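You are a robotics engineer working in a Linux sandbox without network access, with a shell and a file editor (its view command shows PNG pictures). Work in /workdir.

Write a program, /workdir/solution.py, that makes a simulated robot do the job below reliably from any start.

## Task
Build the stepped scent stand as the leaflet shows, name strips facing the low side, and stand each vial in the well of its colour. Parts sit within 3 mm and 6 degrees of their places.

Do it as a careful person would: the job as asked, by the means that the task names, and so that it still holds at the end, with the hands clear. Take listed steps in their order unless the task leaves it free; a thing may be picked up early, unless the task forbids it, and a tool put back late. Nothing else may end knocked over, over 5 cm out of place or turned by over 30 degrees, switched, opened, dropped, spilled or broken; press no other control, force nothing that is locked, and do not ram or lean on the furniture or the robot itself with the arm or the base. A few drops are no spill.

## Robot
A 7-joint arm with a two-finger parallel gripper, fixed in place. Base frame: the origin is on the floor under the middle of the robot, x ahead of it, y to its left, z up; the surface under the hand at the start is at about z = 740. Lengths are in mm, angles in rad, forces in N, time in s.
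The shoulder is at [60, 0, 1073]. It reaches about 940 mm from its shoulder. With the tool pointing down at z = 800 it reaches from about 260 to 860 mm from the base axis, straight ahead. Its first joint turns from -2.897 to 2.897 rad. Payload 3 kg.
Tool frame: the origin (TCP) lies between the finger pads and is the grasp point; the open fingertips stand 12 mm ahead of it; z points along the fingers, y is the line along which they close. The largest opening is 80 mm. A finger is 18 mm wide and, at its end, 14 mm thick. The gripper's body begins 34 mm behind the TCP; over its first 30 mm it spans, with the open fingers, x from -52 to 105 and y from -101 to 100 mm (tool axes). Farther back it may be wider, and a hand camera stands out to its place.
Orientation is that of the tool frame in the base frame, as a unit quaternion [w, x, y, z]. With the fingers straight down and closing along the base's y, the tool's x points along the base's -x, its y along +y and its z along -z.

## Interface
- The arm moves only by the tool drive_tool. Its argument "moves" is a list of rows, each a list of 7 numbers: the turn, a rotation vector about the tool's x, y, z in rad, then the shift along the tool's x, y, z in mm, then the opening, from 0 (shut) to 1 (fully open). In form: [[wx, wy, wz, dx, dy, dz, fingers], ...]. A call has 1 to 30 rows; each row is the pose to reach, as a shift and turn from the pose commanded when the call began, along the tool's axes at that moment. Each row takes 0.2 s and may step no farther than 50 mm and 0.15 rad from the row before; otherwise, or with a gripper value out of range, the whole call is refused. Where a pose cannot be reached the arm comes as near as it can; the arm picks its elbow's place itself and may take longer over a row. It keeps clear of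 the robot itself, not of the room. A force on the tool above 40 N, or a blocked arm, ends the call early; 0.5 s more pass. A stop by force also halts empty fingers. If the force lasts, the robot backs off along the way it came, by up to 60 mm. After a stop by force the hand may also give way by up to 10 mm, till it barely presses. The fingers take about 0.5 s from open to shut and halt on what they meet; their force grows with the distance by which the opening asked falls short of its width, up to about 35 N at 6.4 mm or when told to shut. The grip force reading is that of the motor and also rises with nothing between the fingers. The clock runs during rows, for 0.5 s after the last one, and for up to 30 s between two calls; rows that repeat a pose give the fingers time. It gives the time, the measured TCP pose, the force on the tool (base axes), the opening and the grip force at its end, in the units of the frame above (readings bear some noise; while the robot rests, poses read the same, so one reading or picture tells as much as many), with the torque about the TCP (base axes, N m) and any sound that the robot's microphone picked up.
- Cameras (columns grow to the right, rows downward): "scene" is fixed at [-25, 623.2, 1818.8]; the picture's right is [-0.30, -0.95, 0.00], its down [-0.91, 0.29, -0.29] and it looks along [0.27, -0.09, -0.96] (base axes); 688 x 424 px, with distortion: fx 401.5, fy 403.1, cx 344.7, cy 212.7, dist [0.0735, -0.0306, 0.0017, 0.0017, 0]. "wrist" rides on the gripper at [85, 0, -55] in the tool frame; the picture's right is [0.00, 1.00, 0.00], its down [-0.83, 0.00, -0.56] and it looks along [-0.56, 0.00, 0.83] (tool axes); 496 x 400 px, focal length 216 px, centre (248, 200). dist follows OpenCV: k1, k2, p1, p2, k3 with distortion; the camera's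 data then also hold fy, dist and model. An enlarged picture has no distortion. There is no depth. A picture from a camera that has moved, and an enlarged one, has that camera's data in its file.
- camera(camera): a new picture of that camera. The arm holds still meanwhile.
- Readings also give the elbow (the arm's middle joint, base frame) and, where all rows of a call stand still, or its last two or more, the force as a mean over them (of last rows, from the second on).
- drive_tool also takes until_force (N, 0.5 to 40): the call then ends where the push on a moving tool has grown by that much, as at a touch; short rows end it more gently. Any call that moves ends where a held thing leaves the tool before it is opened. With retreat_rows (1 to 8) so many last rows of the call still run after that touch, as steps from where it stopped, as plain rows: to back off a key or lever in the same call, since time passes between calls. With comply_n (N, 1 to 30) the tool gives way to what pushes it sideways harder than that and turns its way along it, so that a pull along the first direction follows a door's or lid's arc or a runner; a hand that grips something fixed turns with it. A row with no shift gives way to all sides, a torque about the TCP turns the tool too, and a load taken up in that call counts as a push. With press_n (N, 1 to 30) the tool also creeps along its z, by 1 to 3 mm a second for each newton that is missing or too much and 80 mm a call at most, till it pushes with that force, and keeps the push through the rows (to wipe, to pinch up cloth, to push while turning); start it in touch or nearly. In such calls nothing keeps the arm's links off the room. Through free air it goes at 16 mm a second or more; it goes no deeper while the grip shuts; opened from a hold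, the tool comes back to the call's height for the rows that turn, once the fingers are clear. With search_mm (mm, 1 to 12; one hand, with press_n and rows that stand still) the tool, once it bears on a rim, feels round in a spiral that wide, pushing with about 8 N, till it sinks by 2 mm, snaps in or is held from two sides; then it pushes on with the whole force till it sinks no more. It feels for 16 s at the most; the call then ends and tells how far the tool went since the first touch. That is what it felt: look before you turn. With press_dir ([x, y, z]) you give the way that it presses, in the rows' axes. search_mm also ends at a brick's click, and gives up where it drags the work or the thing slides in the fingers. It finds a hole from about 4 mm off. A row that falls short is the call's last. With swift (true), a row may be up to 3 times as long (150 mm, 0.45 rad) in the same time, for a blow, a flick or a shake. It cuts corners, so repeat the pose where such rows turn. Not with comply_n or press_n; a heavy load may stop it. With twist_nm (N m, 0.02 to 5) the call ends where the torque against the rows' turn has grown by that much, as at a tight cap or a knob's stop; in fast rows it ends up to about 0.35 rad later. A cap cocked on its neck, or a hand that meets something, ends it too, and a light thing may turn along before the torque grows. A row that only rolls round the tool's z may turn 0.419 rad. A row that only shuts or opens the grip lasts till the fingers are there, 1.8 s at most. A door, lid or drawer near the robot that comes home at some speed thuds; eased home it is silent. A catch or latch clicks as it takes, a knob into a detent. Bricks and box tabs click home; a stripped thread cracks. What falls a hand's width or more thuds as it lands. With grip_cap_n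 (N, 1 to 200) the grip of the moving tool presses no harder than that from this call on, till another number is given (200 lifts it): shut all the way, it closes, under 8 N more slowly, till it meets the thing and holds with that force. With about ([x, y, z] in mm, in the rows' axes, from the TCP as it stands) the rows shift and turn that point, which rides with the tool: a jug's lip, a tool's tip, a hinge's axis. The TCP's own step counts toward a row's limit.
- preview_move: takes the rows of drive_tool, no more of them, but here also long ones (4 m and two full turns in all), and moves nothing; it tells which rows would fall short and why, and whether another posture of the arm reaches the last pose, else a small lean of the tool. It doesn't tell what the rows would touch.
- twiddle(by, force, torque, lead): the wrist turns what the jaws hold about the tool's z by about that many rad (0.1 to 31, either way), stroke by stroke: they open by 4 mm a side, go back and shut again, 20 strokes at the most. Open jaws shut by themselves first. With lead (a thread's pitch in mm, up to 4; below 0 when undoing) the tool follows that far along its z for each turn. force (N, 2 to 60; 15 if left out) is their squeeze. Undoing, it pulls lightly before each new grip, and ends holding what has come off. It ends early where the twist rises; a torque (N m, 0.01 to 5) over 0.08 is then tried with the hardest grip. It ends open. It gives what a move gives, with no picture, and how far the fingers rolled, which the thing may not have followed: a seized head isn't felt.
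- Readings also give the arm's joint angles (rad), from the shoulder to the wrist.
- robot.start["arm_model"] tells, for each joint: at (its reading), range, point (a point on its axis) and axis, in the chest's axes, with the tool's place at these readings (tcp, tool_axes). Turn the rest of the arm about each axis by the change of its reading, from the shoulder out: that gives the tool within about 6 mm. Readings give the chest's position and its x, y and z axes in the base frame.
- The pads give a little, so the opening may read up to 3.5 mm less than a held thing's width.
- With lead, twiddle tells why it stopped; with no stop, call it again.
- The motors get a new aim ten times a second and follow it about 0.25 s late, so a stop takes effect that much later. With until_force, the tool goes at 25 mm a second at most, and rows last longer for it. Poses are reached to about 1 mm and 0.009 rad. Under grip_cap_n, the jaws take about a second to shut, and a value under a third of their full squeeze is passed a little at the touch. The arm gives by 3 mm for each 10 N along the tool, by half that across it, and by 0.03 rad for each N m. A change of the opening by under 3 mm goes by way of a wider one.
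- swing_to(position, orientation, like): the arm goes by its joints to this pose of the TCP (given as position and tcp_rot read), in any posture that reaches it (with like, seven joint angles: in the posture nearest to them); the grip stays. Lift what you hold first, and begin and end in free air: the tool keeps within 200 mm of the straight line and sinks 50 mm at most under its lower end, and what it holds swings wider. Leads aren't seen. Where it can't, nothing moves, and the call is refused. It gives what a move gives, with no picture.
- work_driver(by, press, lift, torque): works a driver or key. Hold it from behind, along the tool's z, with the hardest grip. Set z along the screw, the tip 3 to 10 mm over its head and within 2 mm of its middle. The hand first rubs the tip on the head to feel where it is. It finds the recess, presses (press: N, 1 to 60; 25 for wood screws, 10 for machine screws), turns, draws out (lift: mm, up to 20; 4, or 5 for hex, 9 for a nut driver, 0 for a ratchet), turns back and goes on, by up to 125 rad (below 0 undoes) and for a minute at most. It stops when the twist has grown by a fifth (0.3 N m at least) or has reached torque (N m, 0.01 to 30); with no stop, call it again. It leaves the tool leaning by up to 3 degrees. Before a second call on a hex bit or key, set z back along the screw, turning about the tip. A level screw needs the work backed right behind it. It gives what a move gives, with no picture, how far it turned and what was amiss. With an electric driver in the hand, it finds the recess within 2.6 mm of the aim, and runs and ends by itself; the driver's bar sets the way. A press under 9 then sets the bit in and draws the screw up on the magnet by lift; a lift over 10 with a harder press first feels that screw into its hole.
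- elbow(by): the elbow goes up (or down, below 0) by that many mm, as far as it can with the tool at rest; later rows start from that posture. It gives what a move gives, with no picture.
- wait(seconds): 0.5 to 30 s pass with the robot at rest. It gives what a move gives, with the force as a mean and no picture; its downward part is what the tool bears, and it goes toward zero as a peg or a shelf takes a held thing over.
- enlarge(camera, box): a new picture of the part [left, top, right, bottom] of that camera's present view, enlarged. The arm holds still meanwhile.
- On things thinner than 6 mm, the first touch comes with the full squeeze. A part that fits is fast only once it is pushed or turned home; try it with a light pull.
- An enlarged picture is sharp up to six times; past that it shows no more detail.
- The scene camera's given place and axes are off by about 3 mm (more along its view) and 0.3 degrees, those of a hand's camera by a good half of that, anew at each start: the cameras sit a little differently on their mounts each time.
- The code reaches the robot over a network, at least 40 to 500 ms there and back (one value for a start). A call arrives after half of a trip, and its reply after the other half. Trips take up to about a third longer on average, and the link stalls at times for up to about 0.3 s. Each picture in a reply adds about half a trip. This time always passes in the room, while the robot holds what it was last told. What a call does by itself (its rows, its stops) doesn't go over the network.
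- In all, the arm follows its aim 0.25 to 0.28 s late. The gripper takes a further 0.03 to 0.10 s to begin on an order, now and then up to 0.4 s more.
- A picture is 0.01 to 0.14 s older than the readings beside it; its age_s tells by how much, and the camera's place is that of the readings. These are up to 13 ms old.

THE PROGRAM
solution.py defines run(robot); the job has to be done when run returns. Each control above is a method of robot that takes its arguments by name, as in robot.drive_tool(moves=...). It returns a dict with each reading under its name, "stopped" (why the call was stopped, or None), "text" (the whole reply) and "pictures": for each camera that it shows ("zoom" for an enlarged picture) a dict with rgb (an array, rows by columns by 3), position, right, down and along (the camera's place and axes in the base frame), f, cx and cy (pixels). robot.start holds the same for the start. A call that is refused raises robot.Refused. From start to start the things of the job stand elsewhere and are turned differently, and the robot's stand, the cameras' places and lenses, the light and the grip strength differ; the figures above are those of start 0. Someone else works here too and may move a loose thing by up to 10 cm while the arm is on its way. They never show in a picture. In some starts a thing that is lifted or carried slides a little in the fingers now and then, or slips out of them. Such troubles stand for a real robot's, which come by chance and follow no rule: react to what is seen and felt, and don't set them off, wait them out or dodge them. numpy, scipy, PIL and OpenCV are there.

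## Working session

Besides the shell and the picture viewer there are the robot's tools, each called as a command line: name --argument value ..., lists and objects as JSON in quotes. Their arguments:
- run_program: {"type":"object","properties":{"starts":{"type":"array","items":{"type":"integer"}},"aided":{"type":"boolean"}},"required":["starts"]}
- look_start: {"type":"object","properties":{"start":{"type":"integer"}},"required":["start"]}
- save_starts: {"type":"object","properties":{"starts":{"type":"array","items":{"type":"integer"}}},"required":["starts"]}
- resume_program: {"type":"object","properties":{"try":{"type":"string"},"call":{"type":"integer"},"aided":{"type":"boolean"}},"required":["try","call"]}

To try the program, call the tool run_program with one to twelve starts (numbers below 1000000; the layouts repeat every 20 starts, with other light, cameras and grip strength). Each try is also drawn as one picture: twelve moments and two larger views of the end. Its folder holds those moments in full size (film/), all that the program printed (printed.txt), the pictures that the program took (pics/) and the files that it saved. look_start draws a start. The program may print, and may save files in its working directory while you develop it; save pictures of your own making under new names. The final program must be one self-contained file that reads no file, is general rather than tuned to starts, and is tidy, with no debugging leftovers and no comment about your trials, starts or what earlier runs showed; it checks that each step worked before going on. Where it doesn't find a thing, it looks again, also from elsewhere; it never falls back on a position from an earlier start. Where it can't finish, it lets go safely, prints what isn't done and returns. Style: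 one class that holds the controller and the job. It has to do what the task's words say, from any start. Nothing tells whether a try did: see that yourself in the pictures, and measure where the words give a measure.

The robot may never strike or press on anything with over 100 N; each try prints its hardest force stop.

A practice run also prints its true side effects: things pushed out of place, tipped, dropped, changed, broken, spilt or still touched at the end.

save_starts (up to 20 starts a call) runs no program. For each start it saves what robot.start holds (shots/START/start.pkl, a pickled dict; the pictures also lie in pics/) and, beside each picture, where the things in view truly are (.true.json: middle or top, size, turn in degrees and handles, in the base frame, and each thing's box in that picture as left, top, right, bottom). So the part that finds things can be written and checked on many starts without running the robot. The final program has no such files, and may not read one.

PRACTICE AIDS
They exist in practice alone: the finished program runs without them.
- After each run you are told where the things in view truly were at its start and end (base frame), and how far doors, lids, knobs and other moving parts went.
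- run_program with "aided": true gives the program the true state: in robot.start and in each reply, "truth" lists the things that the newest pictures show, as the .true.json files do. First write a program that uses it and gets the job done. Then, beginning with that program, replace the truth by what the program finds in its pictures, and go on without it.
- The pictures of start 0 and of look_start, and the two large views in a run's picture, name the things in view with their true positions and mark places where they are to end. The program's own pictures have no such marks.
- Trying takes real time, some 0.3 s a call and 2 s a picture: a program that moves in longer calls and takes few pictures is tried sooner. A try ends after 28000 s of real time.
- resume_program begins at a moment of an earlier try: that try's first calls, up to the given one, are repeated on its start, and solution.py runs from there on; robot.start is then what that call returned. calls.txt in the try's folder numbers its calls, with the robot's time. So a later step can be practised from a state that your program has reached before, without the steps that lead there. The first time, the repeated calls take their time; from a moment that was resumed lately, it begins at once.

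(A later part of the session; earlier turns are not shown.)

```bash
cd /workdir && cmp solution.py dev/keep/final7.py && wc -l solution.py src/*.py && ls runs | tail -12 && cat runs/050_start389/printed.txt 2>/dev/null | head -50
```

```text
  1828 solution.py
   150 src/a_geometry.py
    94 src/b_arm.py
   193 src/c_parts.py
   405 src/d_vision.py
   147 src/e_plan.py
   839 src/f_job.py
  3656 total
049_start367
049_start369
050_start372
050_start373
050_start376
050_start377
050_start381
050_start384
050_start386
050_start387
050_start388
050_start389
At the second cheek: the second cheek slipped out.
At the second cheek: not found: second cheek.
At the second cheek: not found: second cheek.
At the second cheek: not seen where it was: first cheek.
At the second cheek: the hand has no room to set the second cheek down.
At the second cheek: the hand has no room to set the second cheek down.
At the second cheek: the second cheek does not go in.
At the second cheek: the hand has no room to set the second cheek down.
At the second cheek: the hand has no room to set the second cheek down.
At the second cheek: the hand has no room to set the second cheek down.
Not done: second cheek, first cheek, base note shelf, heart note shelf, top note shelf, green vial, orange vial, yellow vial, blue vial, purple vial, pink vial, black vial, red vial, brown vial.
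```

```bash
cd /workdir && cat src/f_job.py
```

```text
# ---------------------------------------------------------------- the job

TABLE = 740.0
FARTHEST_BEARING = 100 * DEG  # beyond it the arm nears its own stand
SAG = 16.0  # room left under a carried part, in case it slides
TRIES = 15  # moves and setbacks allowed for each part
PARKED = 320.0  # height of the hand over the table at the end


class StandBuilder:
    """The controller and the job. A step that goes wrong raises RuntimeError and is tried anew."""

    def __init__(self, robot):
        self.robot, self.setbacks = robot, (RuntimeError, robot.Refused)
        start = robot.start
        self.shoulder = start["chest position"] + np.dot(start["arm_model"]["point"][1],
                                                         start["chest axes"])
        self.read(start)
        self.aim, self.opening = self.tool, FULL_OPENING
        self.mount, self.floor, self.tint = pose(), TABLE, None
        self.places, self.lost, self.done = {}, set(KIT), set()
        self.unfound, self.searches = set(), 0
        self.snags = []  # where the fingers met something that is no part of the kit
        self.slack = 0.0  # how much of the margins is given up to get at a part
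        self.seats = seating(CHEEKS, (-SLOT_X, SLOT_X))
        self.held = self.table = None

    # ------------------------------------------------------------ moving

    def read(self, reply):
        turn = Rotation.from_quat(np.roll(reply["tcp_rot"], -1)).as_rotvec()
        self.tool, self.width = pose(reply["position"], turn), reply["width"]
        self.joints, self.push = reply["joint angles"], norm(reply["wrist_force"])

    def drive(self, aims, **options):
        """Drives through the poses and tells whether something stopped the arm.

        Rows count from the pose last commanded. The aim stands for that pose, drawn toward
        the measured one, so that each call steers out a part of the last one's error.
        """
        for first in range(0, len(aims), 22):
            batch = aims[first:first + 22]
            rows = [[*turn_of(step), *step[:3, 3], self.opening / FULL_OPENING]
                    for step in inverse(self.aim) @ batch]
            reply = self.robot.drive_tool(moves=np.array(rows).tolist(), **options)
            self.read(reply)
            lag = inverse(batch[-1]) @ self.tool
            astray = reply["stopped"] or norm(lag[:3, 3]) > 12 or norm(turn_of(lag)) > 0.04
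            steered = batch[-1] @ pose(0.6 * lag[:3, 3], 0.4 * turn_of(lag))
            self.aim = self.tool if astray else steered
            if self.held and self.width < self.held.width - 5:
                name = self.held.name
                self.places[name], self.held = self.held_place(), None
                self.lost.add(name)
                raise RuntimeError(f"the {name} slipped out")
            if astray:
                return True
        return False

    def follow(self, path, stride=35.0, **touch):
        aims = paced([self.aim, *path], stride, 0.125)
        if self.drive(aims + aims[-1:], **touch):
            raise RuntimeError("the arm did not get through")

    def settle(self, target, tolerance):
        """Comes down to a pose, or to a touch, steering out what the joints' friction leaves."""
        way = inverse(self.aim) @ target
        if norm(way[:3, 3]) > 9 or norm(turn_of(way)) > 0.05:
            self.follow([raised(target, 5)], 15, until_force=6)
        for height in (2.5, 0, 0, 0, 0, 0):
            if self.drive([raised(target, height)]):
                raise RuntimeError("the arm did not get through")
            slant = norm(turn_of(inverse(target) @ self.tool))
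            miss = max(norm((self.tool - target)[:2, 3]), 70 * slant)
            if self.push > 7 or height == 0 and miss < tolerance:
                break

    def lower(self, height, stride, **touch):
        """Goes straight down to a height of the TCP, or till it touches."""
        bottom = raised(self.aim, height - self.tool[2, 3])
        self.drive(paced([self.aim, bottom], stride, 0.1), **touch)

    def press(self, aims, force, **options):
        self.drive(aims, press_n=force, press_dir=(-self.aim[2, :3]).tolist(), **options)

    def feel_in(self, height):
        """Lowers the held part into its seat, giving way sideways; tells whether it got down."""
        self.lower(height - 5, 2, until_force=8, comply_n=1.5)
        if self.tool[2, 3] > height + 1.5:
            self.press([self.aim] * 8, 8, comply_n=1.5)
        if height + 5 < self.tool[2, 3] < height + 18:
            self.press([self.aim] * 3, 8, search_mm=3.5)
            self.press([self.aim] * 5, 8, comply_n=1.5)
        return self.tool[2, 3] < height + 2.5

    def right_elbow(self):
        """Brings the elbow back on top where it has drifted aside."""
        for _ in range(3):
            if abs(self.joints[2]) > 0.4:
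                self.read(self.robot.elbow(by=100))
                self.aim = self.tool
        if abs(self.joints[2]) > 1:
            self.rise(self.floor + CEILING - self.aim[2, 3])
            like = np.multiply(self.joints, (0, 0, 0, 1, 0, 1, 1))
            like[0] = to_polar(self.shoulder, self.tool)[0]
            quaternion = np.roll(Rotation.from_rotvec(turn_of(self.tool)).as_quat(), 1)
            with suppress(self.robot.Refused):
                self.read(self.robot.swing_to(position=self.tool[:3, 3].tolist(),
                                              orientation=quaternion.tolist(), like=like.tolist()))
            self.aim = self.tool

    def set_fingers(self, opening):
        if opening != self.opening:
            self.opening = opening
            self.drive([self.aim] * 2)

    def room(self, without=(), places=None):
        things = [(SHAPE[name].body, place) for name, place in (places or self.places).items()
                  if name not in without and name not in self.lost]
        return Record(shoulder=self.shoulder, floor=self.floor, obstacles=self.snags + things,
                      slack=self.slack)

    def held_place(self):
        return self.tool @ inverse(self.held.pose)

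    def overhang(self, tool):
        """How far a tool pose takes the held part beyond the stretch of table that the kit took."""
        x, y, _ = apply(tool @ inverse(self.held.pose), SHAPE[self.held.name].body.centre)
        return max(self.table.rim @ (x, y, 1))

    def load(self):
        """The bodies that move with the tool; the held part also as far down as it may slide."""
        load = [(HAND, pose()), (fingers(round(max(self.width, self.opening))), pose())]
        for sag in (0, SAG) if self.held else ():
            place = raised(self.held_place(), -sag)
            load.append((SHAPE[self.held.name].body, inverse(self.tool) @ place))
        return load

    def rise(self, least=0.0):
        """Goes straight up into free air, slowly at first."""
        top = free_above(self.room(), self.load(), raised(self.aim, max(least, 0)))
        height = top[2, 3] - self.aim[2, 3]
        if height > 1:
            first = raised(self.aim, min(20, height))
            if self.drive(paced([self.aim, first], 4, 0.1) + paced([first, top], 20, 0.1)):
                raise RuntimeError("the arm was stopped on its way up")

    def travel(self, target, opening):
        """Goes to the lowest free pose straight above a target.

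        Where it can, a held part keeps over the table, to be taken up again should it slip out.
        """
        def over_table(tool):
            return self.overhang(tool) < max(-60, *map(self.overhang, ends)) + 10

        self.rise()
        self.right_elbow()
        self.opening = 0 if self.held else opening
        room, load = self.room(), self.load()
        ends = [free_above(room, load, tool) for tool in (self.aim, target)]
        path = self.held and route(room, load, *ends, over_table) or route(room, load, *ends)
        if path is None:
            raise RuntimeError("there is no free way")
        self.follow(path)

    # ------------------------------------------------------------ looking

    def picture(self):
        """A view from the hand camera; it also shows how the held part sits in the fingers."""
        picture = self.robot.camera(camera="wrist")["pictures"]["wrist"]
        view = make_view(picture, self.mount, self.tool, self.width)
        if self.held:
            shape, back = SHAPE[self.held.name], inverse(self.tool)
            in_hand = Record(**{**vars(view), "camera": back @ view.camera})
            blockers = [(solid, back @ place) for solid, place in self.room().obstacles]
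            slide = fit_in_hand(shape, inverse(self.held.pose), in_hand, blockers, -back[:3, 2])
            self.held.pose = self.held.pose @ inverse(slide)
            cover(view.clear, view, apply(self.held_place(), shape.body.points))
        balance(view, self.tint)
        return view

    def views_from(self, spots):
        """Views from spots given as bearing, distance and height over the table."""
        views = []
        for bearing, distance, height in spots:
            bearing = np.clip(bearing, -FARTHEST_BEARING, FARTHEST_BEARING)
            polar = bearing, max(distance, 370), self.floor + height + 40 * bool(self.held), 0, 0, 0
            with suppress(*self.setbacks):  # a view from short of the spot serves as well
                self.travel(from_polar(self.shoulder, polar, 30), FULL_OPENING)
            views.append(self.picture())
        return views

    def views_round(self, place):
        """Three views of a place, from other spots at each search."""
        x, y, _ = place[:3, 3] - self.shoulder
        bearing, distance = np.arctan2(y, x), np.hypot(x, y)
        self.rise(self.floor + 200 - self.aim[2, 3])
        return self.views_from([
            (bearing + 90 * np.sin(angle) / distance, distance + 70 * np.cos(angle), 230)
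            for angle in np.array([-60, 180, 60]) * DEG + self.searches])

    def survey(self):
        """Views of all the table round the place that the scene camera looks at."""
        scene = self.robot.start["pictures"]["scene"]
        eye, along = np.array(scene["position"]), np.array(scene["along"])
        x, y, _ = eye + along * (self.floor - eye[2]) / along[2] - self.shoulder
        middle = np.arctan2(y, x)
        way, near, far = ((45, 410, 650), (60, 480, 740))[self.searches % 2]
        way *= DEG if to_polar(self.shoulder, self.tool)[0] < middle else -DEG
        self.rise(self.floor + 290 - self.aim[2, 3])
        return self.views_from([(middle + a, near, 290) for a in np.linspace(-way, way, 5)]
                               + [(middle - a, far, 310) for a in np.linspace(-way, way, 6)])

    def assembly(self, names, guess):
        """The first of some things at a guessed place, with what it carries.

        Gives the members (shape, pose) that show where it is, and what may hide them.
        """
        name, riders = names[0], self.riders(names[0])
        carried = [(SHAPE[rider], guess @ inverse(self.places[name]) @ self.places[rider])
                   for rider in riders if rider not in self.lost]
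        return ([(SHAPE[name], guess)] + [rider for rider in carried if rider[0] is SHELF],
                self.room([*names, *riders]).obstacles
                + [(shape.body, place) for shape, place in carried if shape is not SHELF])

    def examine(self, name, guess, views, spread):
        """Fits a thing to the views; gives its pose and how well the edges agree."""
        members, blockers = self.assembly([name], guess)
        found = fit(members, views, blockers, self.floor, spread)
        found.pose = found.motion @ guess
        if SHAPE[name] is VIAL and self.is_in_well(found.pose):
            found.score += 0.25 * ring_masked(found.pose, views, blockers)
        return found

    def is_in_well(self, place):
        return place[2, 2] > 0.98 and any(
            norm((self.places[carrier] @ seat - place)[:3, 3]) < 5
            for carrier, seat in self.seats.values() if carrier in ROWS and carrier in self.places)

    def second_opinion(self, name, found, views):
        """A fit, or a clearly better one a little to its side or one well farther along."""
        beside = circle(12, 0, sides=5) if found.score < PLAIN else []
        along = [x * found.pose[:3, 0] for x in WELLS if x and name in ("base", *ROWS)]
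        for shifts in (beside, along):
            fits = [self.examine(name, pose(shift) @ found.pose, views, ROUGH) for shift in shifts]
            better = [other for other in fits if other.amount > 35
                      and weight_of_evidence(other) > 1.15 * weight_of_evidence(found)]
            found = max(better, key=weight_of_evidence, default=found)
        return found

    def painted(self, names, place, views):
        """How well the colours at a place fit each of some things of one shape."""
        members, blockers = self.assembly(names, place)
        colours = colours_at(apply(place, SHAPE[names[0]].skin), views,
                             blockers + [(shape.body, frame) for shape, frame in members])
        return np.array([paint_share(colours, PAINT[name]) for name in names])

    def riders(self, name):
        """The parts that a thing carries."""
        if name == "rack" and name in self.places:
            feet = apply(self.places[name], corners((-RACK_X, RACK_X), [0], [RACK_FLOOR]))
            return [cheek for cheek in CHEEKS
                    if cheek in self.places and norm(self.places[cheek][:3, 3] - feet).min() < 5]
        parts = [part for part in self.done if self.seats[part][0] == name]
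        return parts + [rider for part in parts for rider in self.riders(part)]

    def is_built_in(self, name):
        return name in CHEEKS and name in self.done and not self.done.isdisjoint(ROWS)

    def note(self, name, place):
        """Notes where a thing is; what it carries has gone along."""
        for rider in self.riders(name):
            self.places[rider] = place @ inverse(self.places[name]) @ self.places[rider]
        self.places[name] = place
        self.lost.discard(name)

    def review(self, views, near, needed=(), least=ABSENT):
        """Brings the things near a place up to date, and tells which of them are gone.

        A thing is gone with less than the least score. More is asked of a needed one, and most
        where it has long level edges, which still agree when it has been pushed along them.
        """
        gone = []
        for name in [name for name in KIT if name in self.places and name not in self.lost]:
            if (self.is_built_in(name) or any(name in self.riders(other) for other in self.lost)
                    or name not in needed and norm((self.places[name] - near)[:2, 3]) > 230):
                continue
            place = self.places[name]
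            level = any(norm((rest - place)[2, :3]) < 1e-3 for rest in SHAPE[name].rests)
            found = self.examine(name, place, views, CLOSE if level else LOOSE)
            if found.amount < (35 if name in needed else 70):
< truncated lines 292-531 >
...)

        def total(base, seats, count=None):
            self.places["base"], self.seats = base, seats
            return sum(trouble(name) for name in list(seats)[:count] if name not in self.lost)

        orders = [seating(CHEEKS[::i], (-k * SLOT_X, k * SLOT_X)) for i in (1, -1) for k in (1, -1)]
        options = [(base, min(orders, key=lambda seats: total(base, seats, len(CHEEKS))))
                   for base in (self.places["base"], self.places["base"] @ pose(turn=np.pi * Z))]
        self.places["base"], self.seats = min(options, key=lambda option: total(*option))

    def free_spots(self, name, near, keep_clear=(), rest=None):
        """Poses for a part on bare table within easy reach, the near and roomy ones first.

        Unless a way to rest is given, it stands upright there, a cheek in a free slot.
        """
        solid, spots = SHAPE[name].body, []
        obstacles = self.room([name]).obstacles + list(keep_clear)
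        if name in CHEEKS and rest is None:
            yield from (slot for slot in self.slots() if norm((slot - near)[:3, 3]) > 10
                        and clearance(solid, raised(slot, 15), obstacles, -np.inf, 0) >= 0)
            return
        yaws, border = range(0, 360, 45), 70 if SHAPE[name] is VIAL else 10
        if rest is None:
            rest, yaws, border = pose(), (0, 90) if name in ROWS else [0], 20
        for yaw in yaws if name in CHEEKS else ():  # a cheek may also lie on the base
            spot = self.places["base"] @ pose(22 * Z, yaw * DEG * Z) @ rest
            spot[:2, 3] -= (apply(spot, solid.centre) - self.places["base"][:3, 3])[:2]
            if clearance(solid, raised(spot, 10), obstacles, -np.inf, 8) >= 8:
                yield spot
        for distance in range(400, 741, 20):
            for bearing in np.arange(-FARTHEST_BEARING, FARTHEST_BEARING, 20 / distance):
                spot = pose((*self.shoulder[:2], self.floor), bearing * Z) @ pose(distance * X)
                if max(self.table.rim @ (*spot[:2, 3], 1)) > -border:
                    continue
                for turned in [spot @ pose(turn=yaw * DEG * Z) @ rest for yaw in yaws]:
                    space = clearance(solid, turned, obstacles, -np.inf, 70)
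                    if space > 15:
                        spots.append((norm((spot - near)[:2, 3]) - 4 * space, turned))
        offered = []
        for _, spot in sorted(spots, key=lambda entry: entry[0]):
            if all(norm((spot - other)[:3] @ (40, 40, 40, 1)) > 39 for other in offered):
                under = apply(spot, solid.points) * (1, 1, 0) + self.floor * Z
                colours = colours_at(under, self.table.views, self.table.things)
                if len(colours) == 0 or paint_share(colours, "table") > 0.9:
                    offered.append(spot)
                    yield spot

    def loose_vials(self):
        return [name for name in self.places
                if SHAPE[name] is VIAL and name not in self.done | self.lost]

    def plan(self, name, goal, fixed=()):
        """The first move toward getting a part to a goal: it may be to clear a vial away."""
        shape, start = SHAPE[name], self.places[name]
        loose = [vial for vial in self.loose_vials() if vial not in (name, *fixed)]
        move = choose_grasp(self.room([name]), shape, start, goal)
        if not move or move.cost > EASY:
            cleared = self.room([name, *loose])
            better = (choose_grasp(cleared, shape, start, goal)
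                      or shape is SHELF and choose_drag(cleared, start, goal))
            if better and (not move or better.cost + EASY < move.cost):
                swept = [(shape.body, better.goal)] + [
                    (solid, end.tool) for end in (better.take, better.put)
                    for solid in (HAND, fingers(end.opening))]
                space = {vial: clearance(VIAL.body, self.places[vial], swept, -np.inf, 9)
                         for vial in loose}
                if min(space.values(), default=9) < 8:
                    return self.plan_aside(min(space, key=space.get), swept, (name, *fixed)) or (
                        move and Record(name=name, **vars(move)))
                move = better
        return move and Record(name=name, **vars(move))

    def easy_spots(self, name, keep_clear=()):
        """Free spots from where a part is easy to seat."""
        least = self.cost_in_turn(name, None)
        return (spot for spot in islice(self.free_spots(name, self.places[name], keep_clear), 25)
                if self.cost_in_turn(name, spot) < least + EASY)

    def plan_aside(self, name, keep_clear=(), fixed=()):
        """The first move toward getting a part to an easy spot."""
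        moves = (self.plan(name, spot, fixed) for spot in self.easy_spots(name, keep_clear))
        return next(filter(None, moves), None)

    def plan_turn(self, name):
        """The first move toward setting a fallen part down so that the hand can right it.

        Failing that, it is set down in another way, to go on from there.
        """
        def leads_on(spot):
            return any(choose_grasp(room, shape, spot, end, np.inf, 2 * AWKWARD) for end in ends)

        def differs(spot):
            return norm((spot - start)[2, :3]) > 0.05 and spot[2, 2] > start[2, 2] - 0.3

        shape, start, room = SHAPE[name], self.places[name], self.room([name])
        ends = [self.goal(name), *islice(self.easy_spots(name), 8)]
        cleared = self.room([name, *self.loose_vials()])
        grasps = [grasp for grasp in shape.grasps
                  if stance(cleared, start, shape.twins, grasp, TAKING_PLAYS)]
        moves = (self.plan(name, spot) for suits in (leads_on, differs)
                 for rest in rests_from(shape, start, grasps)
                 for spot in islice(self.free_spots(name, start, rest=rest), 120) if suits(spot))
        return next(filter(None, moves), None)

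    def next_move(self, name):
        """The next move for the part in turn; a later part that it would shut in goes first."""
        for later in self.seats:
            if later != name and later not in self.done | self.lost and later not in CHEEKS:
                cost = self.cost_in_turn(later, self.places[later], AWKWARD, cleared=True)
                move = cost > AWKWARD and self.plan_aside(later)
                if move and move.name == later and not move.drags and cost - EASY > max(
                        move.cost, self.cost_in_turn(later, move.goal)):
                    return move
        return (self.plan(name, self.goal(name)) or self.plan_aside(name)
                or self.places[name][2, 2] < 0.99 and self.plan_turn(name))

    # ------------------------------------------------------------ handling

    def reach_for(self, move):
        """Brings the open fingers to a part, looking on the way."""
        name, take = move.name, move.take
        self.travel(take.tool, take.opening)
        for height in (32, 24, 0):
            self.look(name)
            tool = self.places[name] @ take.twin @ move.grasp.pose
            shift = norm((tool - take.tool)[:3, 3])
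            if shift > 6 or shift > 1.5 and not stance(
                    self.room([name]), self.places[name], [take.twin], move.grasp,
                    [take.opening - move.grasp.width]):
                raise RuntimeError(f"the grasp no longer suits the {name}")
            if height:
                self.settle(raised(tool, height), 1)
            if height == 24:
                self.lower(tool[2, 3], 3, until_force=5)
        if norm((self.tool - tool)[:3, 3]) > 4:
            self.snags.append((fingers(take.opening), raised(self.tool, -5)))
            raise RuntimeError(f"the fingers did not get to the {name}")

    def take(self, move):
        """Grips the part that the fingers are round and lifts it."""
        name, grasp = move.name, move.grasp
        self.set_fingers(0)
        if abs(self.width + 1 - grasp.width) > 3.5:
            self.set_fingers(move.take.opening)
            self.lost.add(name)
            raise RuntimeError(f"the fingers missed the {name}")
        offset = inverse(self.places.pop(name) @ move.take.twin @ grasp.pose) @ self.tool
        self.snags, self.slack = [], 0.0
        self.held = Record(name=name, width=grasp.width, misses=0, bias=np.zeros(3), tried=[],
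                           pose=grasp.pose @ pose(offset[:3, 3] * (1, 0, 1), turn_of(offset) * Y))
        self.rise(20)

    def drag(self, move):
        """Draws a shelf along the table with the fingertips on it."""
        self.lost.add(move.name)
        self.places[move.name] = move.goal
        end = pose((move.put.tool - move.take.tool)[:3, 3]) @ self.aim
        self.press([self.aim] * 4 + paced([self.aim, end], 5, 0.1), 3)

    def put(self, spot=None):
        """Sets the held part down at a spot, or else in its seat, and lets go."""
        name, shape = self.held.name, SHAPE[self.held.name]
        needed = [self.seats[name][0]] if spot is None else []

        def aim(twins):
            goal = self.goal(name) if spot is None else spot
            put = stance(self.room(), goal, twins, self.held, LEAVING_PLAYS, slack=1.5)
            if not put:
                raise RuntimeError(f"the hand has no room to set the {name} down")
            return Record(goal=goal, **vars(put))

        put = aim(shape.twins)
        self.travel(put.tool, 0)
        self.look(*needed)
        self.follow([raised(aim([put.twin]).tool, 26)], 15, until_force=6)
        self.look(*needed)
        put = aim([put.twin])
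        self.settle(pose(self.held.bias) @ raised(put.tool, 19 if shape is SHELF else 14.5), 0.6)
        above = self.tool
        if not (self.feel_in(put.tool[2, 3]) and self.lies_home(put.goal)):
            pushed = (self.tool - above)[:3, 3] * (1, 1, 0)
            self.held.bias = 0.7 * self.held.bias + pushed / max(norm(pushed) / 1.2, 1)
            raise RuntimeError(f"the {name} does not go in")
        self.let_go(put.goal, put.opening)
        spread = (CLOSE if shape is VIAL else LOOSE) if needed else ROUGH
        found = self.examine(name, put.goal, [self.picture()], spread)
        if found.amount > 35:
            if found.score < DOUBTFUL or needed and not self.is_seated(name, found.pose):
                self.lost.add(name)
                raise RuntimeError(f"the {name} is not seen as it was set down")
            if not needed:
                self.places[name] = found.pose

    def lies_home(self, goal):
        """Whether both ends of the held board are down."""
        shape = SHAPE[self.held.name]
        if shape is VIAL:
            return True
        self.picture()
        return np.ptp(shape.body.points @ (self.held_place() - goal)[2, :3]) < 6.5

    def let_go(self, place, opening):
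        self.places[self.held.name], self.held = place, None
        self.set_fingers(opening)
        self.rise(20)

    def put_aside(self):
        """Sets the held part down on a free spot other than the one tried last."""
        held, shape = self.held, SHAPE[self.held.name]
        place = self.held_place()
        for rest in [None] + (rests_from(shape, place, [held]) if place[2, 2] < 0.9 else []):
            for spot in islice(self.free_spots(held.name, place, held.tried, rest), 60):
                if stance(self.room(), spot, shape.twins, held, LEAVING_PLAYS):
                    held.tried = [(shape.body, spot)]
                    return self.put(spot)
        held.tried = []
        raise RuntimeError(f"there is no room to set the {held.name} down")

    def put_again(self, name):
        """Goes on after a miss: the second calls for a search, the third for a new grasp."""
        self.held.misses += 1
        self.rise()
        self.look()
        if self.held.name != name or self.held.misses % 5 == 4:
            self.put_aside()
        elif self.held.misses % 5 == 2:
            self.lost.add("base")
        else:
            self.put()

    # ------------------------------------------------------------ the job

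    def step(self, name):
        """Makes one move toward seating a part."""
        needed = {name, self.seats[name][0], "base"}
        if self.lost - (self.unfound - needed):
            self.find_lost()
        if self.lost & needed:
            raise RuntimeError("not found: " + ", ".join(self.lost & needed))
        if name != self.to_do()[0]:
            return None
        if self.held:
            return self.put_again(name)
        if self.is_seated(name):
            return None
        move = not self.riders(name) and self.next_move(name)
        if not move:
            self.snags, self.slack = [], min(self.slack + 0.4, 1.2)
            self.lost.add(name)
            raise RuntimeError(f"the {name} cannot be got at")
        self.reach_for(move)
        if move.drags:
            return self.drag(move)
        self.take(move)
        to_seat = np.allclose(move.goal, self.goal(name), atol=(0.1, 0.1, 0.1, 10))
        return self.put(None if move.name == name and to_seat else move.goal)

    def inspect(self):
        """Looks the finished stand over; what is not in its seat is to be done again."""
        self.review(self.views_round(self.places["base"]), self.places["base"], ROWS)
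        if self.lost - self.unfound:
            self.find_lost()
        self.done = {name for name in self.done if self.is_seated(name)}

    def to_do(self):
        return [name for name in self.seats if name not in self.done]

    def build(self):
        self.find_kit()
        self.choose_seating()
        tries = dict.fromkeys(self.seats, TRIES)
        while self.to_do() and tries[self.to_do()[0]]:
            name = self.to_do()[0]
            tries[name] -= 1
            try:
                self.step(name)
                if self.is_seated(name):
                    self.done.add(name)
                if not self.to_do():
                    self.inspect()
            except self.setbacks as setback:
                print(f"At the {name}: {setback}.")

    def leave(self):
        """Sets down what is still held and takes the hand clear."""
        for _ in range(3):
            if self.held:
                with suppress(*self.setbacks):
                    self.put_aside()
        with suppress(*self.setbacks):
            if self.held:
                self.lower(self.floor, 4, until_force=4)
                self.let_go(self.held_place(), self.held.width + 12)
        with suppress(*self.setbacks):
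            self.rise(self.floor + PARKED - self.aim[2, 3])

    def run(self):
        try:
            self.build()
        except Exception as trouble:  # whatever it is, the hand has to end empty and clear
            print(f"Stopped: {trouble!r}.")
        self.leave()
        left = ", ".join(self.to_do())
        print(f"Not done: {left}." if left else "The stand is built and filled.")


def run(robot):
    StandBuilder(robot).run()
```

```bash
cd /workdir && sed -n 288,535p src/f_job.py
```

```text
            place = self.places[name]
            level = any(norm((rest - place)[2, :3]) < 1e-3 for rest in SHAPE[name].rests)
            found = self.examine(name, place, views, CLOSE if level else LOOSE)
            if found.amount < (35 if name in needed else 70):
                continue
            if name in needed:
                found = self.second_opinion(name, found, views)
            unseated = name in needed and name in self.done and not self.is_seated(name, found.pose)
            asked = DOUBTFUL if SHAPE[name] is VIAL and place[2, 2] > 0.98 else SURE
            if unseated or found.score < (asked if name in needed else least):
                gone.append(name)
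                self.lost.add(name)
            elif found.score > SURE and (name in needed or name not in self.done):
                self.note(name, found.pose)
        return gone

    def look(self, *needed):
        gone = self.review([self.picture()], self.tool, needed)
        if gone:
            raise RuntimeError("not seen where it was: " + ", ".join(gone))

    def slots(self):
        """The poses in which a cheek can stand in the base or the rack."""
        boards = ("base", SLOT_X, SLOT_FLOOR), ("rack", RACK_X, RACK_FLOOR)
        return [self.places[board] @ pose((side * x, 0, floor), yaw * Z)
                for (board, x, floor), yaw, side in product(boards, (0, np.pi), (-1, 1))
                if board not in self.lost]

    def sightings(self, names, chart, rest, floor):
        """Poses on a floor at which the outline and the colour of one of some things show."""
        shape = SHAPE[names[0]]
        for guess in sweep(chart, shape, rest, floor):
            faces_robot = guess[:3, 1] @ (guess[:3, 3] - self.shoulder) >= 0
            near_base = norm((guess - self.places.get("base", guess))[:3, 3]) <= 600
            if shape is LEAFLET and not (faces_robot and near_base):
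                continue
            if self.painted(names, guess, chart.views).max() > 0.25:
                yield guess

    def level_finds(self, names, chart, fallen):
        """Fits of lost things of one shape that rest level on the table, in a slot or a seat."""
        shape, rests = SHAPE[names[0]], [pose()]
        guesses = [self.places[name] for name in names if name in self.places]
        if shape is CHEEK:
            racked = self.sightings(names, chart, pose(), self.floor + RACK_FLOOR)
            guesses, rests = [*self.slots(), *islice(racked, 4)], []
        if fallen and names[0] in self.seats:
            guesses, rests = guesses + [self.goal(name) for name in names], shape.rests
        for rest in rests:
            guesses += islice(self.sightings(names, chart, rest, self.floor), 2 * len(names) + 5)
        for shelf in [rider for rider in self.riders(names[0]) if rider in ROWS]:
            seat = self.seats[shelf][1]
            guesses += [guess @ pose(turn=yaw * Z) @ inverse(seat) for yaw in (0, np.pi)
                        for guess in sweep(chart, SHELF, pose(), self.floor + seat[2, 3], 2)]
        finds = sorted((self.examine(names[0], guess, chart.views, ROUGH) for guess in guesses),
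                       key=weight_of_evidence, reverse=True)
        return finds + [self.second_opinion(names[0], found, chart.views) for found in finds[:2]]

    def paint_layers(self, name, views):
        things = [(SHAPE[other].body, place, PAINT[other]) for other, place in self.places.items()
                  if other not in self.lost]
        return [stray_paint(view, PAINT[name], things) for view in views]

    def askew_finds(self, name, chart, level):
        """Fits of a part that has come to lie on or against other things."""
        def merit(found):
            sunk = -clearance(shape.body, found.pose, self.room().obstacles, self.floor, 0)
            found.overlap = overlap(shape, found.pose, views, layers)
            if shape is VIAL:  # only its cap is painted all over
                cap = self.painted([name], found.pose, views)[0]
                found.overlap = 0.7 * found.overlap + 0.6 * cap
            return found.score * found.amount ** 0.5 * found.overlap / (1 + (sunk / 15) ** 2)

        shape, last = SHAPE[name], np.array([*self.places[name][:2, 3], self.floor])
        views, layers = chart.views, self.paint_layers(name, chart.views)
        guesses = tumble(shape, views, layers, last - (220, 220, 0), last + (220, 220, 170))
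        tops = {round(apply(place, solid.points)[:, 2].max() / 4) * 4
                for solid, place in self.room().obstacles
                if solid is SHELF.body or solid is BASE.body}
        level = level + [self.examine(name, guess, views, ASKEW)
                         for top, rest in product(tops, shape.rests if shape is VIAL else [])
                         for guess in islice(self.sightings([name], chart, rest, top), 5)]
        guesses += [found.pose for found in sorted(level, key=merit)[-8:]]
        for kept, varied in ((12, 0), (6, 3), (10, 0), (4, 2), (8, 0), (3, 0), (0, 0)):
            finds = sorted((self.examine(name, guess, views, ASKEW) for guess in guesses),
                           key=merit, reverse=True)
            guesses = [found.pose for found in finds[:kept]]
            guesses += [best @ change for best in guesses[:varied] for change in lookalikes(shape)]
        for found in finds:
            found.score -= 0.1  # a fit with more freedom has to be clearly better
        return [found for found in finds if found.overlap > 0.7
                and clearance(shape.body, found.pose, [], self.floor, 0) > -5]

    def search(self, views, fallen):
        """Looks for the lost things in the views: upright on the table, or fallen anyhow."""
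        eyes = np.array([view.camera[:2, 3] for view in views])
        chart = make_chart(views, eyes.min(0) - 250, eyes.max(0) + 400)
        for shape in (BASE, SHELF, CHEEK, RACK, LEAFLET, VIAL):
            names = [name for name in KIT if name in self.lost and SHAPE[name] is shape]
            if not names:
                continue
            finds = self.level_finds(names, chart, fallen)
            for name in names:
                if fallen and name in self.seats and name in self.places:
                    finds += self.askew_finds(name, chart, finds)
            riders = [rider for other in self.lost for rider in self.riders(other)]
            taken, kept, merits = self.room(riders + [*CHEEKS] * (shape is SHELF)).obstacles, [], []
            for found in sorted(finds, key=weight_of_evidence, reverse=True):
                clear_of_well = raised(found.pose, WELL_DEPTH * (shape is VIAL))
                if (found.amount > 40
                        and clearance(shape.body, clear_of_well, taken, -np.inf, 0) > -3.5):
                    merit = [self.likelihood(name, found, views) for name in names]
                    if any(merit):
                        taken.append((shape.body, found.pose))
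                        kept.append(found.pose)
                        merits.append(merit)
            for k, i in zip(*linear_sum_assignment(np.reshape(merits, (-1, len(names))), True)):
                if merits[k][i]:
                    self.note(names[i], self.right_way_round(names[i], kept[k], views, fallen))

    def likelihood(self, name, found, views):
        """How well a fit passes for a thing; the farther from its last place, the more is asked."""
        way = norm((found.pose - self.places.get(name, found.pose))[:2, 3])
        merit = found.score * self.painted([name], found.pose, views)[0]
        if merit < ABSENT or found.score < DOUBTFUL + min(way, 450) / 2400:
            return 0.0
        if name in ROWS and found.pose[2, 2] < 0.5 and overlap(
                SHELF, found.pose, views, self.paint_layers(name, views)) < 0.6:
            return 0.0
        return merit * found.amount ** 0.2 / (1 + way / 5000)

    def right_way_round(self, name, place, views, fallen):
        """Settles the half turns that a board's outline leaves open."""
        def wells_seen(place):
            return sum(paint_share(colours_at(apply(place, circle(15.8, 16, x)), views,
                                              [(SHELF.body, place)]), paint)
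                       for x, paint in zip(WELLS, ROWS[name][:2]))

        options = [place, place @ pose(turn=np.pi * Z)]
        if name in ("base", "rack"):
            before = self.places.get(name, place)
            return max(options, key=lambda option: option[:3, 0] @ before[:3, 0])
        if name not in ROWS:
            return place
        options += [option @ pose(16 * Z, np.pi * X) for option in options if fallen]
        return max(options, key=lambda option: wells_seen(option) - 0.15 * option[2, 2])

    def find_kit(self):
        """Finds the kit, the table's height, the light's tint and the hand camera's mount."""
        views, boards = [], {"base", *CHEEKS, *ROWS}
        while self.lost and self.searches < 2 + bool(self.lost & boards):
            views = (views if self.searches == 1 else []) + self.survey()
            self.searches += 1
            self.tint = np.median([unit(light_grey(view)) for view in views], 0)
            for view in views:
                balance(view, self.tint)
            for _ in range(2):  # what was found with a wrong mount is not kept
                self.places, self.lost = {}, set(KIT)
                self.search(views, fallen=False)
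                self.calibrate(views)
                self.calibrate(views)
            for name in self.places:
                self.places[name] = self.examine(name, self.places[name], views, CLOSE).pose
            self.search(views, fallen=False)
        if self.lost & boards:
            raise RuntimeError("not found: " + ", ".join(sorted(self.lost)))
        things = self.room().obstacles
        feet = np.vstack([apply(place, solid.points)[:, :2] for solid, place in things])
        self.table = Record(views=views, things=things, rim=ConvexHull(feet).equations)

    def calibrate(self, views):
        names = [name for name in self.places if SHAPE[name] is not CHEEK
                 and name not in ("rack", "leaflet")]
        members = [(SHAPE[name], self.places[name]) for name in names]
        self.mount, rise, motions = calibrate(members, views, self.room(names).obstacles,
                                              self.floor, self.mount)
        self.floor += rise
        motions = dict(zip(names, motions))
        for name, place in self.places.items():
            self.places[name] = motions.get(name, pose(rise * Z)) @ place
        for view in views:
            view.camera = view.given @ self.mount

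    def find_lost(self):
        """Looks for the lost things round where they were last, then all over the table."""
        def go_through(views, near):
            carriers = [name for name in KIT if self.lost.intersection(self.riders(name))]
            self.review(views, near, ["base", *carriers])
            self.search(views, fallen=True)
            if self.review(views, near, least=DOUBTFUL):
                self.search(views, fallen=True)

        views, tried = [], []
        for name in [name for name in KIT if name in self.lost and name in self.places]:
            place = self.places[name]
            if name in self.lost and all(norm((place - other)[:2, 3]) > 100 for other in tried):
                tried.append(place)
                views += self.views_round(place)
                go_through(views, place)
        if self.lost:
            go_through(views + self.survey(), self.places["base"])
        self.searches += 1
        self.unfound = set(self.lost)
        self.done = {name for name in self.done if self.is_built_in(name) or self.is_seated(name)}

    def goal(self, name, places=None):
        carrier, seat = self.seats[name]
        return (places or self.places)[carrier] @ seat

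    def is_seated(self, name, place=None):
        if name in self.lost or name not in self.places:
            return False
        miss = inverse(self.goal(name)) @ (self.places[name] if place is None else place)
        angle = np.arccos(min(miss[2, 2], 1)) if SHAPE[name] is VIAL else norm(turn_of(miss))
        centre = SHAPE[name].body.centre
        return norm(apply(miss, centre) - centre) < 3.5 and angle < 6 * DEG

    # ------------------------------------------------------------ planning

    def cost_in_turn(self, name, place, enough=EASY, cleared=False):
        """What it will cost to seat a part from a place (None: its seat) when its turn comes.

        cleared leaves out the vials that are still loose then.
        """
        order, places = list(self.seats), dict(self.places)
        for earlier in order[:order.index(name)]:
            if earlier not in self.done:
                places[earlier] = self.goal(earlier, places)
        loose = [later for later in order[order.index(name):] if cleared and SHAPE[later] is VIAL]
        goal = self.goal(name, places)
        move = choose_grasp(self.room([name, *loose], places), SHAPE[name],
                            goal if place is None else place, goal, enough)
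        return move.cost if move else np.inf

    def choose_seating(self):
        """Picks the stand's low side and the cheeks' order so that the hand has most room."""
        def trouble(name):
            cost = self.cost_in_turn(name, self.places[name], 1)
            if cost < EASY:
                return cost
            cleared = self.cost_in_turn(name, self.places[name], 1, cleared=True)
            seat = self.cost_in_turn(name, None)
            risk = 8 * max(seat - AWKWARD, 0)  # a seat barely in reach may turn out beyond it
            return min(min(cost, cleared + EASY, seat + 2 * AWKWARD) + risk, 30 * AWKWARD)

        def total(base, seats, count=None):
            self.places["base"], self.seats = base, seats
            return sum(trouble(name) for name in list(seats)[:count] if name not in self.lost)
```

```bash
cd /workdir && cat src/e_plan.py src/b_arm.py; ls runs/050_start389 runs/050_start389/film; wc -l runs/050_start389/calls.txt; ls runs/050_start389/pics | wc -l
```

```text
# ---------------------------------------------------------------- planning

TAKING_PLAYS, LEAVING_PLAYS = (24, 14, 8), (12, 7)
STEEPEST = 62 * DEG  # lean of the tool
EASY, AWKWARD = 10.0, 20.0  # costs of a move
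BERTH, LOW_THINGS, CEILING = 15.0, 65.0, 400.0  # for travel: distance kept, heights over the table
POLAR_STEP = (0.025, 18, 18, 0.12, 0.1, 0.1)


def strain(arm, slack):
    """What a posture costs; infinite where a joint comes too near its limit."""
    off_middle = abs(arm.roll + 45 * DEG)
    margins = arm.spare - 3, arm.bend / DEG - 12, 100 - arm.twist / DEG, 150 - off_middle / DEG
    if min(margins) < -2 * slack:
        return np.inf
    return ((max(0, 35 - arm.spare) / 15) ** 2 + (max(0, 10 - arm.spare) / 2) ** 2
            + (arm.twist / 0.8) ** 2 + (max(0, off_middle - 125 * DEG) / 0.3) ** 2
            + 0.1 * abs(arm.roll))


def clearance(solid, frame, obstacles, floor, enough):
    """A body's distance from the table and the obstacles, told only up to `enough`."""
    return min([enough, apply(frame, solid.points)[:, 2].min() - floor]
               + [gap(solid, frame, *obstacle, enough) for obstacle in obstacles])


def stance(room, place, twins, grasp, plays, limit=np.inf, slack=0.0):
    """The cheapest way to have the hand round a part at a place, or None.

    room holds the shoulder, the table's height and the obstacles; twins are the turns that
    leave the part as it is; plays are how far the fingers may open beyond it, the best first;
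    slack, added to the room's, is how much of the margins may be used up.
    """
    slack += room.slack
    options = [(twin, place @ twin @ grasp.pose) for twin in twins]
    options = [(twin, tool, posture(room.shoulder, tool)) for twin, tool in options
               if tilt_of(tool) < STEEPEST + 2 * slack * DEG and (tilt_of(tool) / 0.4) ** 2 < limit]
    best = None
    for twin, tool, arm in sorted(options, key=lambda option: strain(option[2], slack)):
        cost = strain(arm, slack) + (tilt_of(tool) / 0.4) ** 2 + tilt_of(tool) / 0.5
        if cost >= limit:
            continue
        hand = clearance(HAND, tool, room.obstacles, room.floor, 15)
        cost += ((15 - hand) / 4) ** 2
        if hand < 3 - slack or cost >= limit:
            continue
        if clearance(WRIST, arm.wrist, room.obstacles, room.floor, 15) < 15:
            continue
        for play in plays:
            opening = round(min(grasp.width + play, FULL_OPENING))
            tips = clearance(fingers(opening), tool, room.obstacles, room.floor - 5, 6)
            total = cost + ((6 - tips) / 1.5) ** 2 + (plays[0] - play) / 8
            if tips > 1.5 - slack and total < limit:
                best, limit = Record(tool=tool, twin=twin, opening=opening, cost=total), total
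            if tips >= 6:
                break
    return best


def faces_up(shape, place, grasp):
    """Whether the hand can come from above to a grasp of a part at a place."""
    return np.min(place[2] @ shape.twins @ grasp.pose[:, 2]) < -np.cos(STEEPEST)


def choose_grasp(room, shape, start, goal, enough=0.0, limit=np.inf):
    """The cheapest move (or one cheap enough) that takes a part from start to goal, or None."""
    best = None
    for grasp in sorted(shape.grasps, key=lambda one: one.cost + 6 * tilt_of(start @ one.pose)):
        left = limit - grasp.cost
        if left <= 0 or not all(faces_up(shape, end, grasp) for end in (start, goal)):
            continue
        take = stance(room, start, shape.twins, grasp, TAKING_PLAYS, left)
        put = take and stance(room, goal, shape.twins, grasp, LEAVING_PLAYS, left - take.cost)
        if put:
            limit = grasp.cost + take.cost + put.cost
            best = Record(grasp=grasp, take=take, put=put, goal=goal, cost=limit, drags=False)
            if limit <= enough:
                break
    return best


def rests_from(shape, place, grasps):
    """The ways to rest that one of some grasps can turn a part into, the nearest first."""
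    rests = [rest for rest in shape.rests + shape.perches
             if any(faces_up(shape, rest, grasp) for grasp in grasps)]
    return sorted(rests, key=lambda rest: -rest[2, :3] @ place[2, :3])


def choose_drag(room, start, goal):
    """A move that draws a shelf nearer under the fingertips, till it can be gripped, or None."""
    pressed = Record(body=SHELF.body, twins=SHELF.twins, grasps=SHELF.presses)
    inward = unit((room.shoulder - start[:3, 3]) * (1, 1, 0))
    ways = [apply(pose(turn=angle * DEG * Z), inward) for angle in (0, -30, 30, -60, 60)]
    for distance in range(20, 161, 20):
        ways = [way for way in ways if clearance(
            SHELF.body, pose((distance + 10) * way) @ start, room.obstacles, -np.inf, 5) >= 5]
        for way in ways:
            onward = choose_grasp(room, SHELF, pose(distance * way) @ start, goal, EASY)
            move = (onward and onward.cost < AWKWARD
                    and choose_grasp(room, pressed, start, pose((distance + 10) * way) @ start))
            if move:
                move.drags = True
                return move
    return None


def is_free(room, load, tool, berth):
    """Whether the load (bodies with their poses in the tool's frame) may travel at a pose."""
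    solids = [(solid, tool @ frame) for solid, frame in load]
    solids.append((WRIST, posture(room.shoulder, tool).wrist))
    return all(clearance(*solid, room.obstacles, room.floor + LOW_THINGS, berth) >= berth
               for solid in solids)


def free_above(room, load, tool):
    """The lowest pose straight above a tool pose from which the load may set out."""
    while not is_free(room, load, tool, BERTH + 5) and tool[2, 3] < room.floor + CEILING:
        tool = raised(tool, 10)
    return tool


def route(room, load, start, end, allowed=lambda tool: True):
    """The lowest free path between two free poses, round the shoulder and upright, or None."""
    ends = np.array([to_polar(room.shoulder, start), to_polar(room.shoulder, end)])
    spare = min([25] + [posture(room.shoulder, tool).spare for tool in (start, end)])
    lowest = ends[:, 2].max()
    heights = np.arange(lowest, max(lowest + 1, room.floor + CEILING), 20)
    nearer = [reach for reach in (ends[:, 1].min(), 500, 575, 650) if reach < ends[:, 1].max()]
    for height, farthest in product(heights, (np.inf, *nearer)):
        lifted = ends.copy()
        lifted[:, 2] = height
        upright = lifted * (1, 1, 1, 1, 0, 0)
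        upright[:, 1] = upright[:, 1].clip(None, farthest)
        stops = [ends[0], lifted[0], *upright, lifted[1], ends[1]]
        if norm(turn_of(inverse(start) @ end)) < 0.4 and farthest == np.inf:
            del stops[2:4]
        path = [start]
        for polar in [a + (b - a) * share for a, b in zip(stops, stops[1:]) for share in
                      np.linspace(0, 1, int(np.ceil(norm((b - a) / POLAR_STEP))) + 1)[1:]]:
            path.append(from_polar(room.shoulder, polar, spare))
            if not (allowed(path[-1]) and is_free(room, load, path[-1], BERTH)):
                break
        else:
            return path + [end]
    return None


# ---------------------------------------------------------------- the robot

UPPER_ARM, FOREARM, FOREARM_BEND = 326.6, 392.8, 12.1 * DEG
WRIST_BACK, WRIST_SIDE = 207.0, 88.0
FULL_OPENING = 80.0

HAND = body(corners((-19, 19), (-101, 101), [-34]) + corners((-32, 32), (-104, 104), [-100]),
            corners((-52, -20), (-18, 18), (-84, -42)),
            corners((74, 106), (-16, 16), (-80, -46)),
            corners([30], (-8, 8), (-102, -86)) + corners([80], (-8, 8), (-82, -64)),
            corners((-42, 42), (-94, 106), (-136, -100)),
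            circle(50, -100, sides=10) + circle(50, -290, sides=10), pitch=12)
WRIST = body(corners((-300, 55), (-125, 125), (-58, 58)), pitch=25)
PADS = Record(drums=[], body=body(HAND.lumps[0]), edges=np.vstack([  # of the open fingers
    line(np.multiply(a, (1, side, 1)), np.multiply(b, (1, side, 1)), trim=0, pitch=1)
    for side in (-1, 1)
    for a, b in (((9, 42, 9.1), (9, 48, 9.1)), ((9, 49.3, -4), (9, 49.3, 7)),
                 ((7, 48.1, -5.6), (-7, 48.1, -5.6)), ((-9, 42, -5.6), (-9, 47, -5.6)))]))
POINTING_DOWN = pose(turn=np.pi * Y)


@lru_cache
def fingers(opening):
    lumps = []
    for side in (-1, 1):
        def section(half_x, inner, outer, z):
            return corners((-half_x, half_x), side * (opening / 2 + np.array([inner, outer])), [z])
        knuckle = section(9.5, 0, 16, -9)
        lumps += [section(6.5, 0, 14, 12) + section(9, 0, 14, 9.5) + knuckle,
                  knuckle + section(11, 10, 26.5, -24) + section(11, 8, 26.5, -36)]
    return body(*lumps)


def tilt_of(tool):
    return np.arccos(np.clip(-tool[2, 2], -1, 1))


def posture(shoulder, tool):
    """The arm at a tool pose, elbow up: spare reach, wrist angles and the wrist's pose."""
    axis = tool[:3, 2]
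    knuckle = tool[:3, 3] - WRIST_BACK * axis - shoulder
    forearm = unit(knuckle)
    for _ in range(5):
        outward = unit(forearm - (forearm @ axis) * axis)
        wrist = knuckle - WRIST_SIDE * outward
        span, ahead = norm(wrist), unit(wrist * (1, 1, 0))
        cosine = (span ** 2 + FOREARM ** 2 - UPPER_ARM ** 2) / (2 * span * FOREARM)
        dip = np.arccos(min(cosine, 1)) - np.arcsin(wrist[2] / span)
        forearm = ahead * np.cos(dip + FOREARM_BEND) - Z * np.sin(dip + FOREARM_BEND)
    frame = pose(shoulder + wrist, np.arctan2(ahead[1], ahead[0]) * Z) @ pose(turn=dip * Y)
    return Record(spare=UPPER_ARM + FOREARM - span, wrist=frame,
                  twist=np.arccos(np.clip(np.cross(outward, axis) @ frame[:3, 1], -1, 1)),
                  bend=np.arctan2(forearm @ outward, forearm @ axis),
                  roll=wrap(np.arctan2(outward @ tool[:3, 1], -outward @ tool[:3, 0]), -45 * DEG))


def to_polar(shoulder, tool):
    """A tool pose as bearing, distance and height from the shoulder, roll, and lean (two)."""
    x, y, _ = tool[:3, 3] - shoulder
    bearing = np.arctan2(y, x)
    lean = unit(np.cross(-tool[2, :3], Z)) * tilt_of(tool)
    upright = tool @ pose(turn=-lean)
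    roll = bearing - np.arctan2(-upright[1, 0], -upright[0, 0])
    return np.array([bearing, np.hypot(x, y), tool[2, 3],
                     wrap(roll, posture(shoulder, tool).roll), *lean[:2]])


def from_polar(shoulder, polar, spare=-np.inf):
    """The tool pose of polar values, drawn in as far as needed to keep some spare reach."""
    bearing, distance, height, roll, *lean = polar
    ahead = np.array([np.cos(bearing), np.sin(bearing), 0])
    tool = pose((*shoulder[:2], height) + distance * ahead, (bearing - roll) * Z)
    tool = tool @ POINTING_DOWN @ pose(turn=(*lean, 0))
    for _ in range(4):
        lack = spare - posture(shoulder, tool).spare
        if lack < 0.2:
            break
        tool[:3, 3] -= lack * ahead
    return tool


def paced(poses, stride, swing):
    """Poses along a path, at most a stride and a swing apart, easing in and out."""
    moves = [(b[:3, 3] - a[:3, 3], turn_of(inverse(a) @ b)) for a, b in zip(poses, poses[1:])]
    marks = np.cumsum([0] + [max(norm(s) / stride, norm(t) / swing, 1e-6) for s, t in moves])
    count = int(np.ceil(marks[-1])) + (2 if marks[-1] * stride > 10 and stride > 5 else 0)
    steps = np.minimum(np.arange(1, count + 1), np.arange(count, 0, -1)).clip(0, 3)
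    out = []
    for at in np.interp(np.cumsum(steps) / steps.sum() * marks[-1], marks, range(len(marks))):
        i = min(int(at), len(moves) - 1)
        out.append(pose(moves[i][0] * (at - i)) @ poses[i] @ pose(turn=moves[i][1] * (at - i)))
    return out


runs/050_start389:
calls.txt
film
film.png
pics
printed.txt
solution.py

runs/050_start389/film:
00_0s.png
01_24s.png
02_79s.png
03_105s.png
04_134s.png
05_172s.png
06_206s.png
07_291s.png
08_400s.png
09_539s.png
10_696s.png
11_865s.png
360 runs/050_start389/calls.txt
280
```

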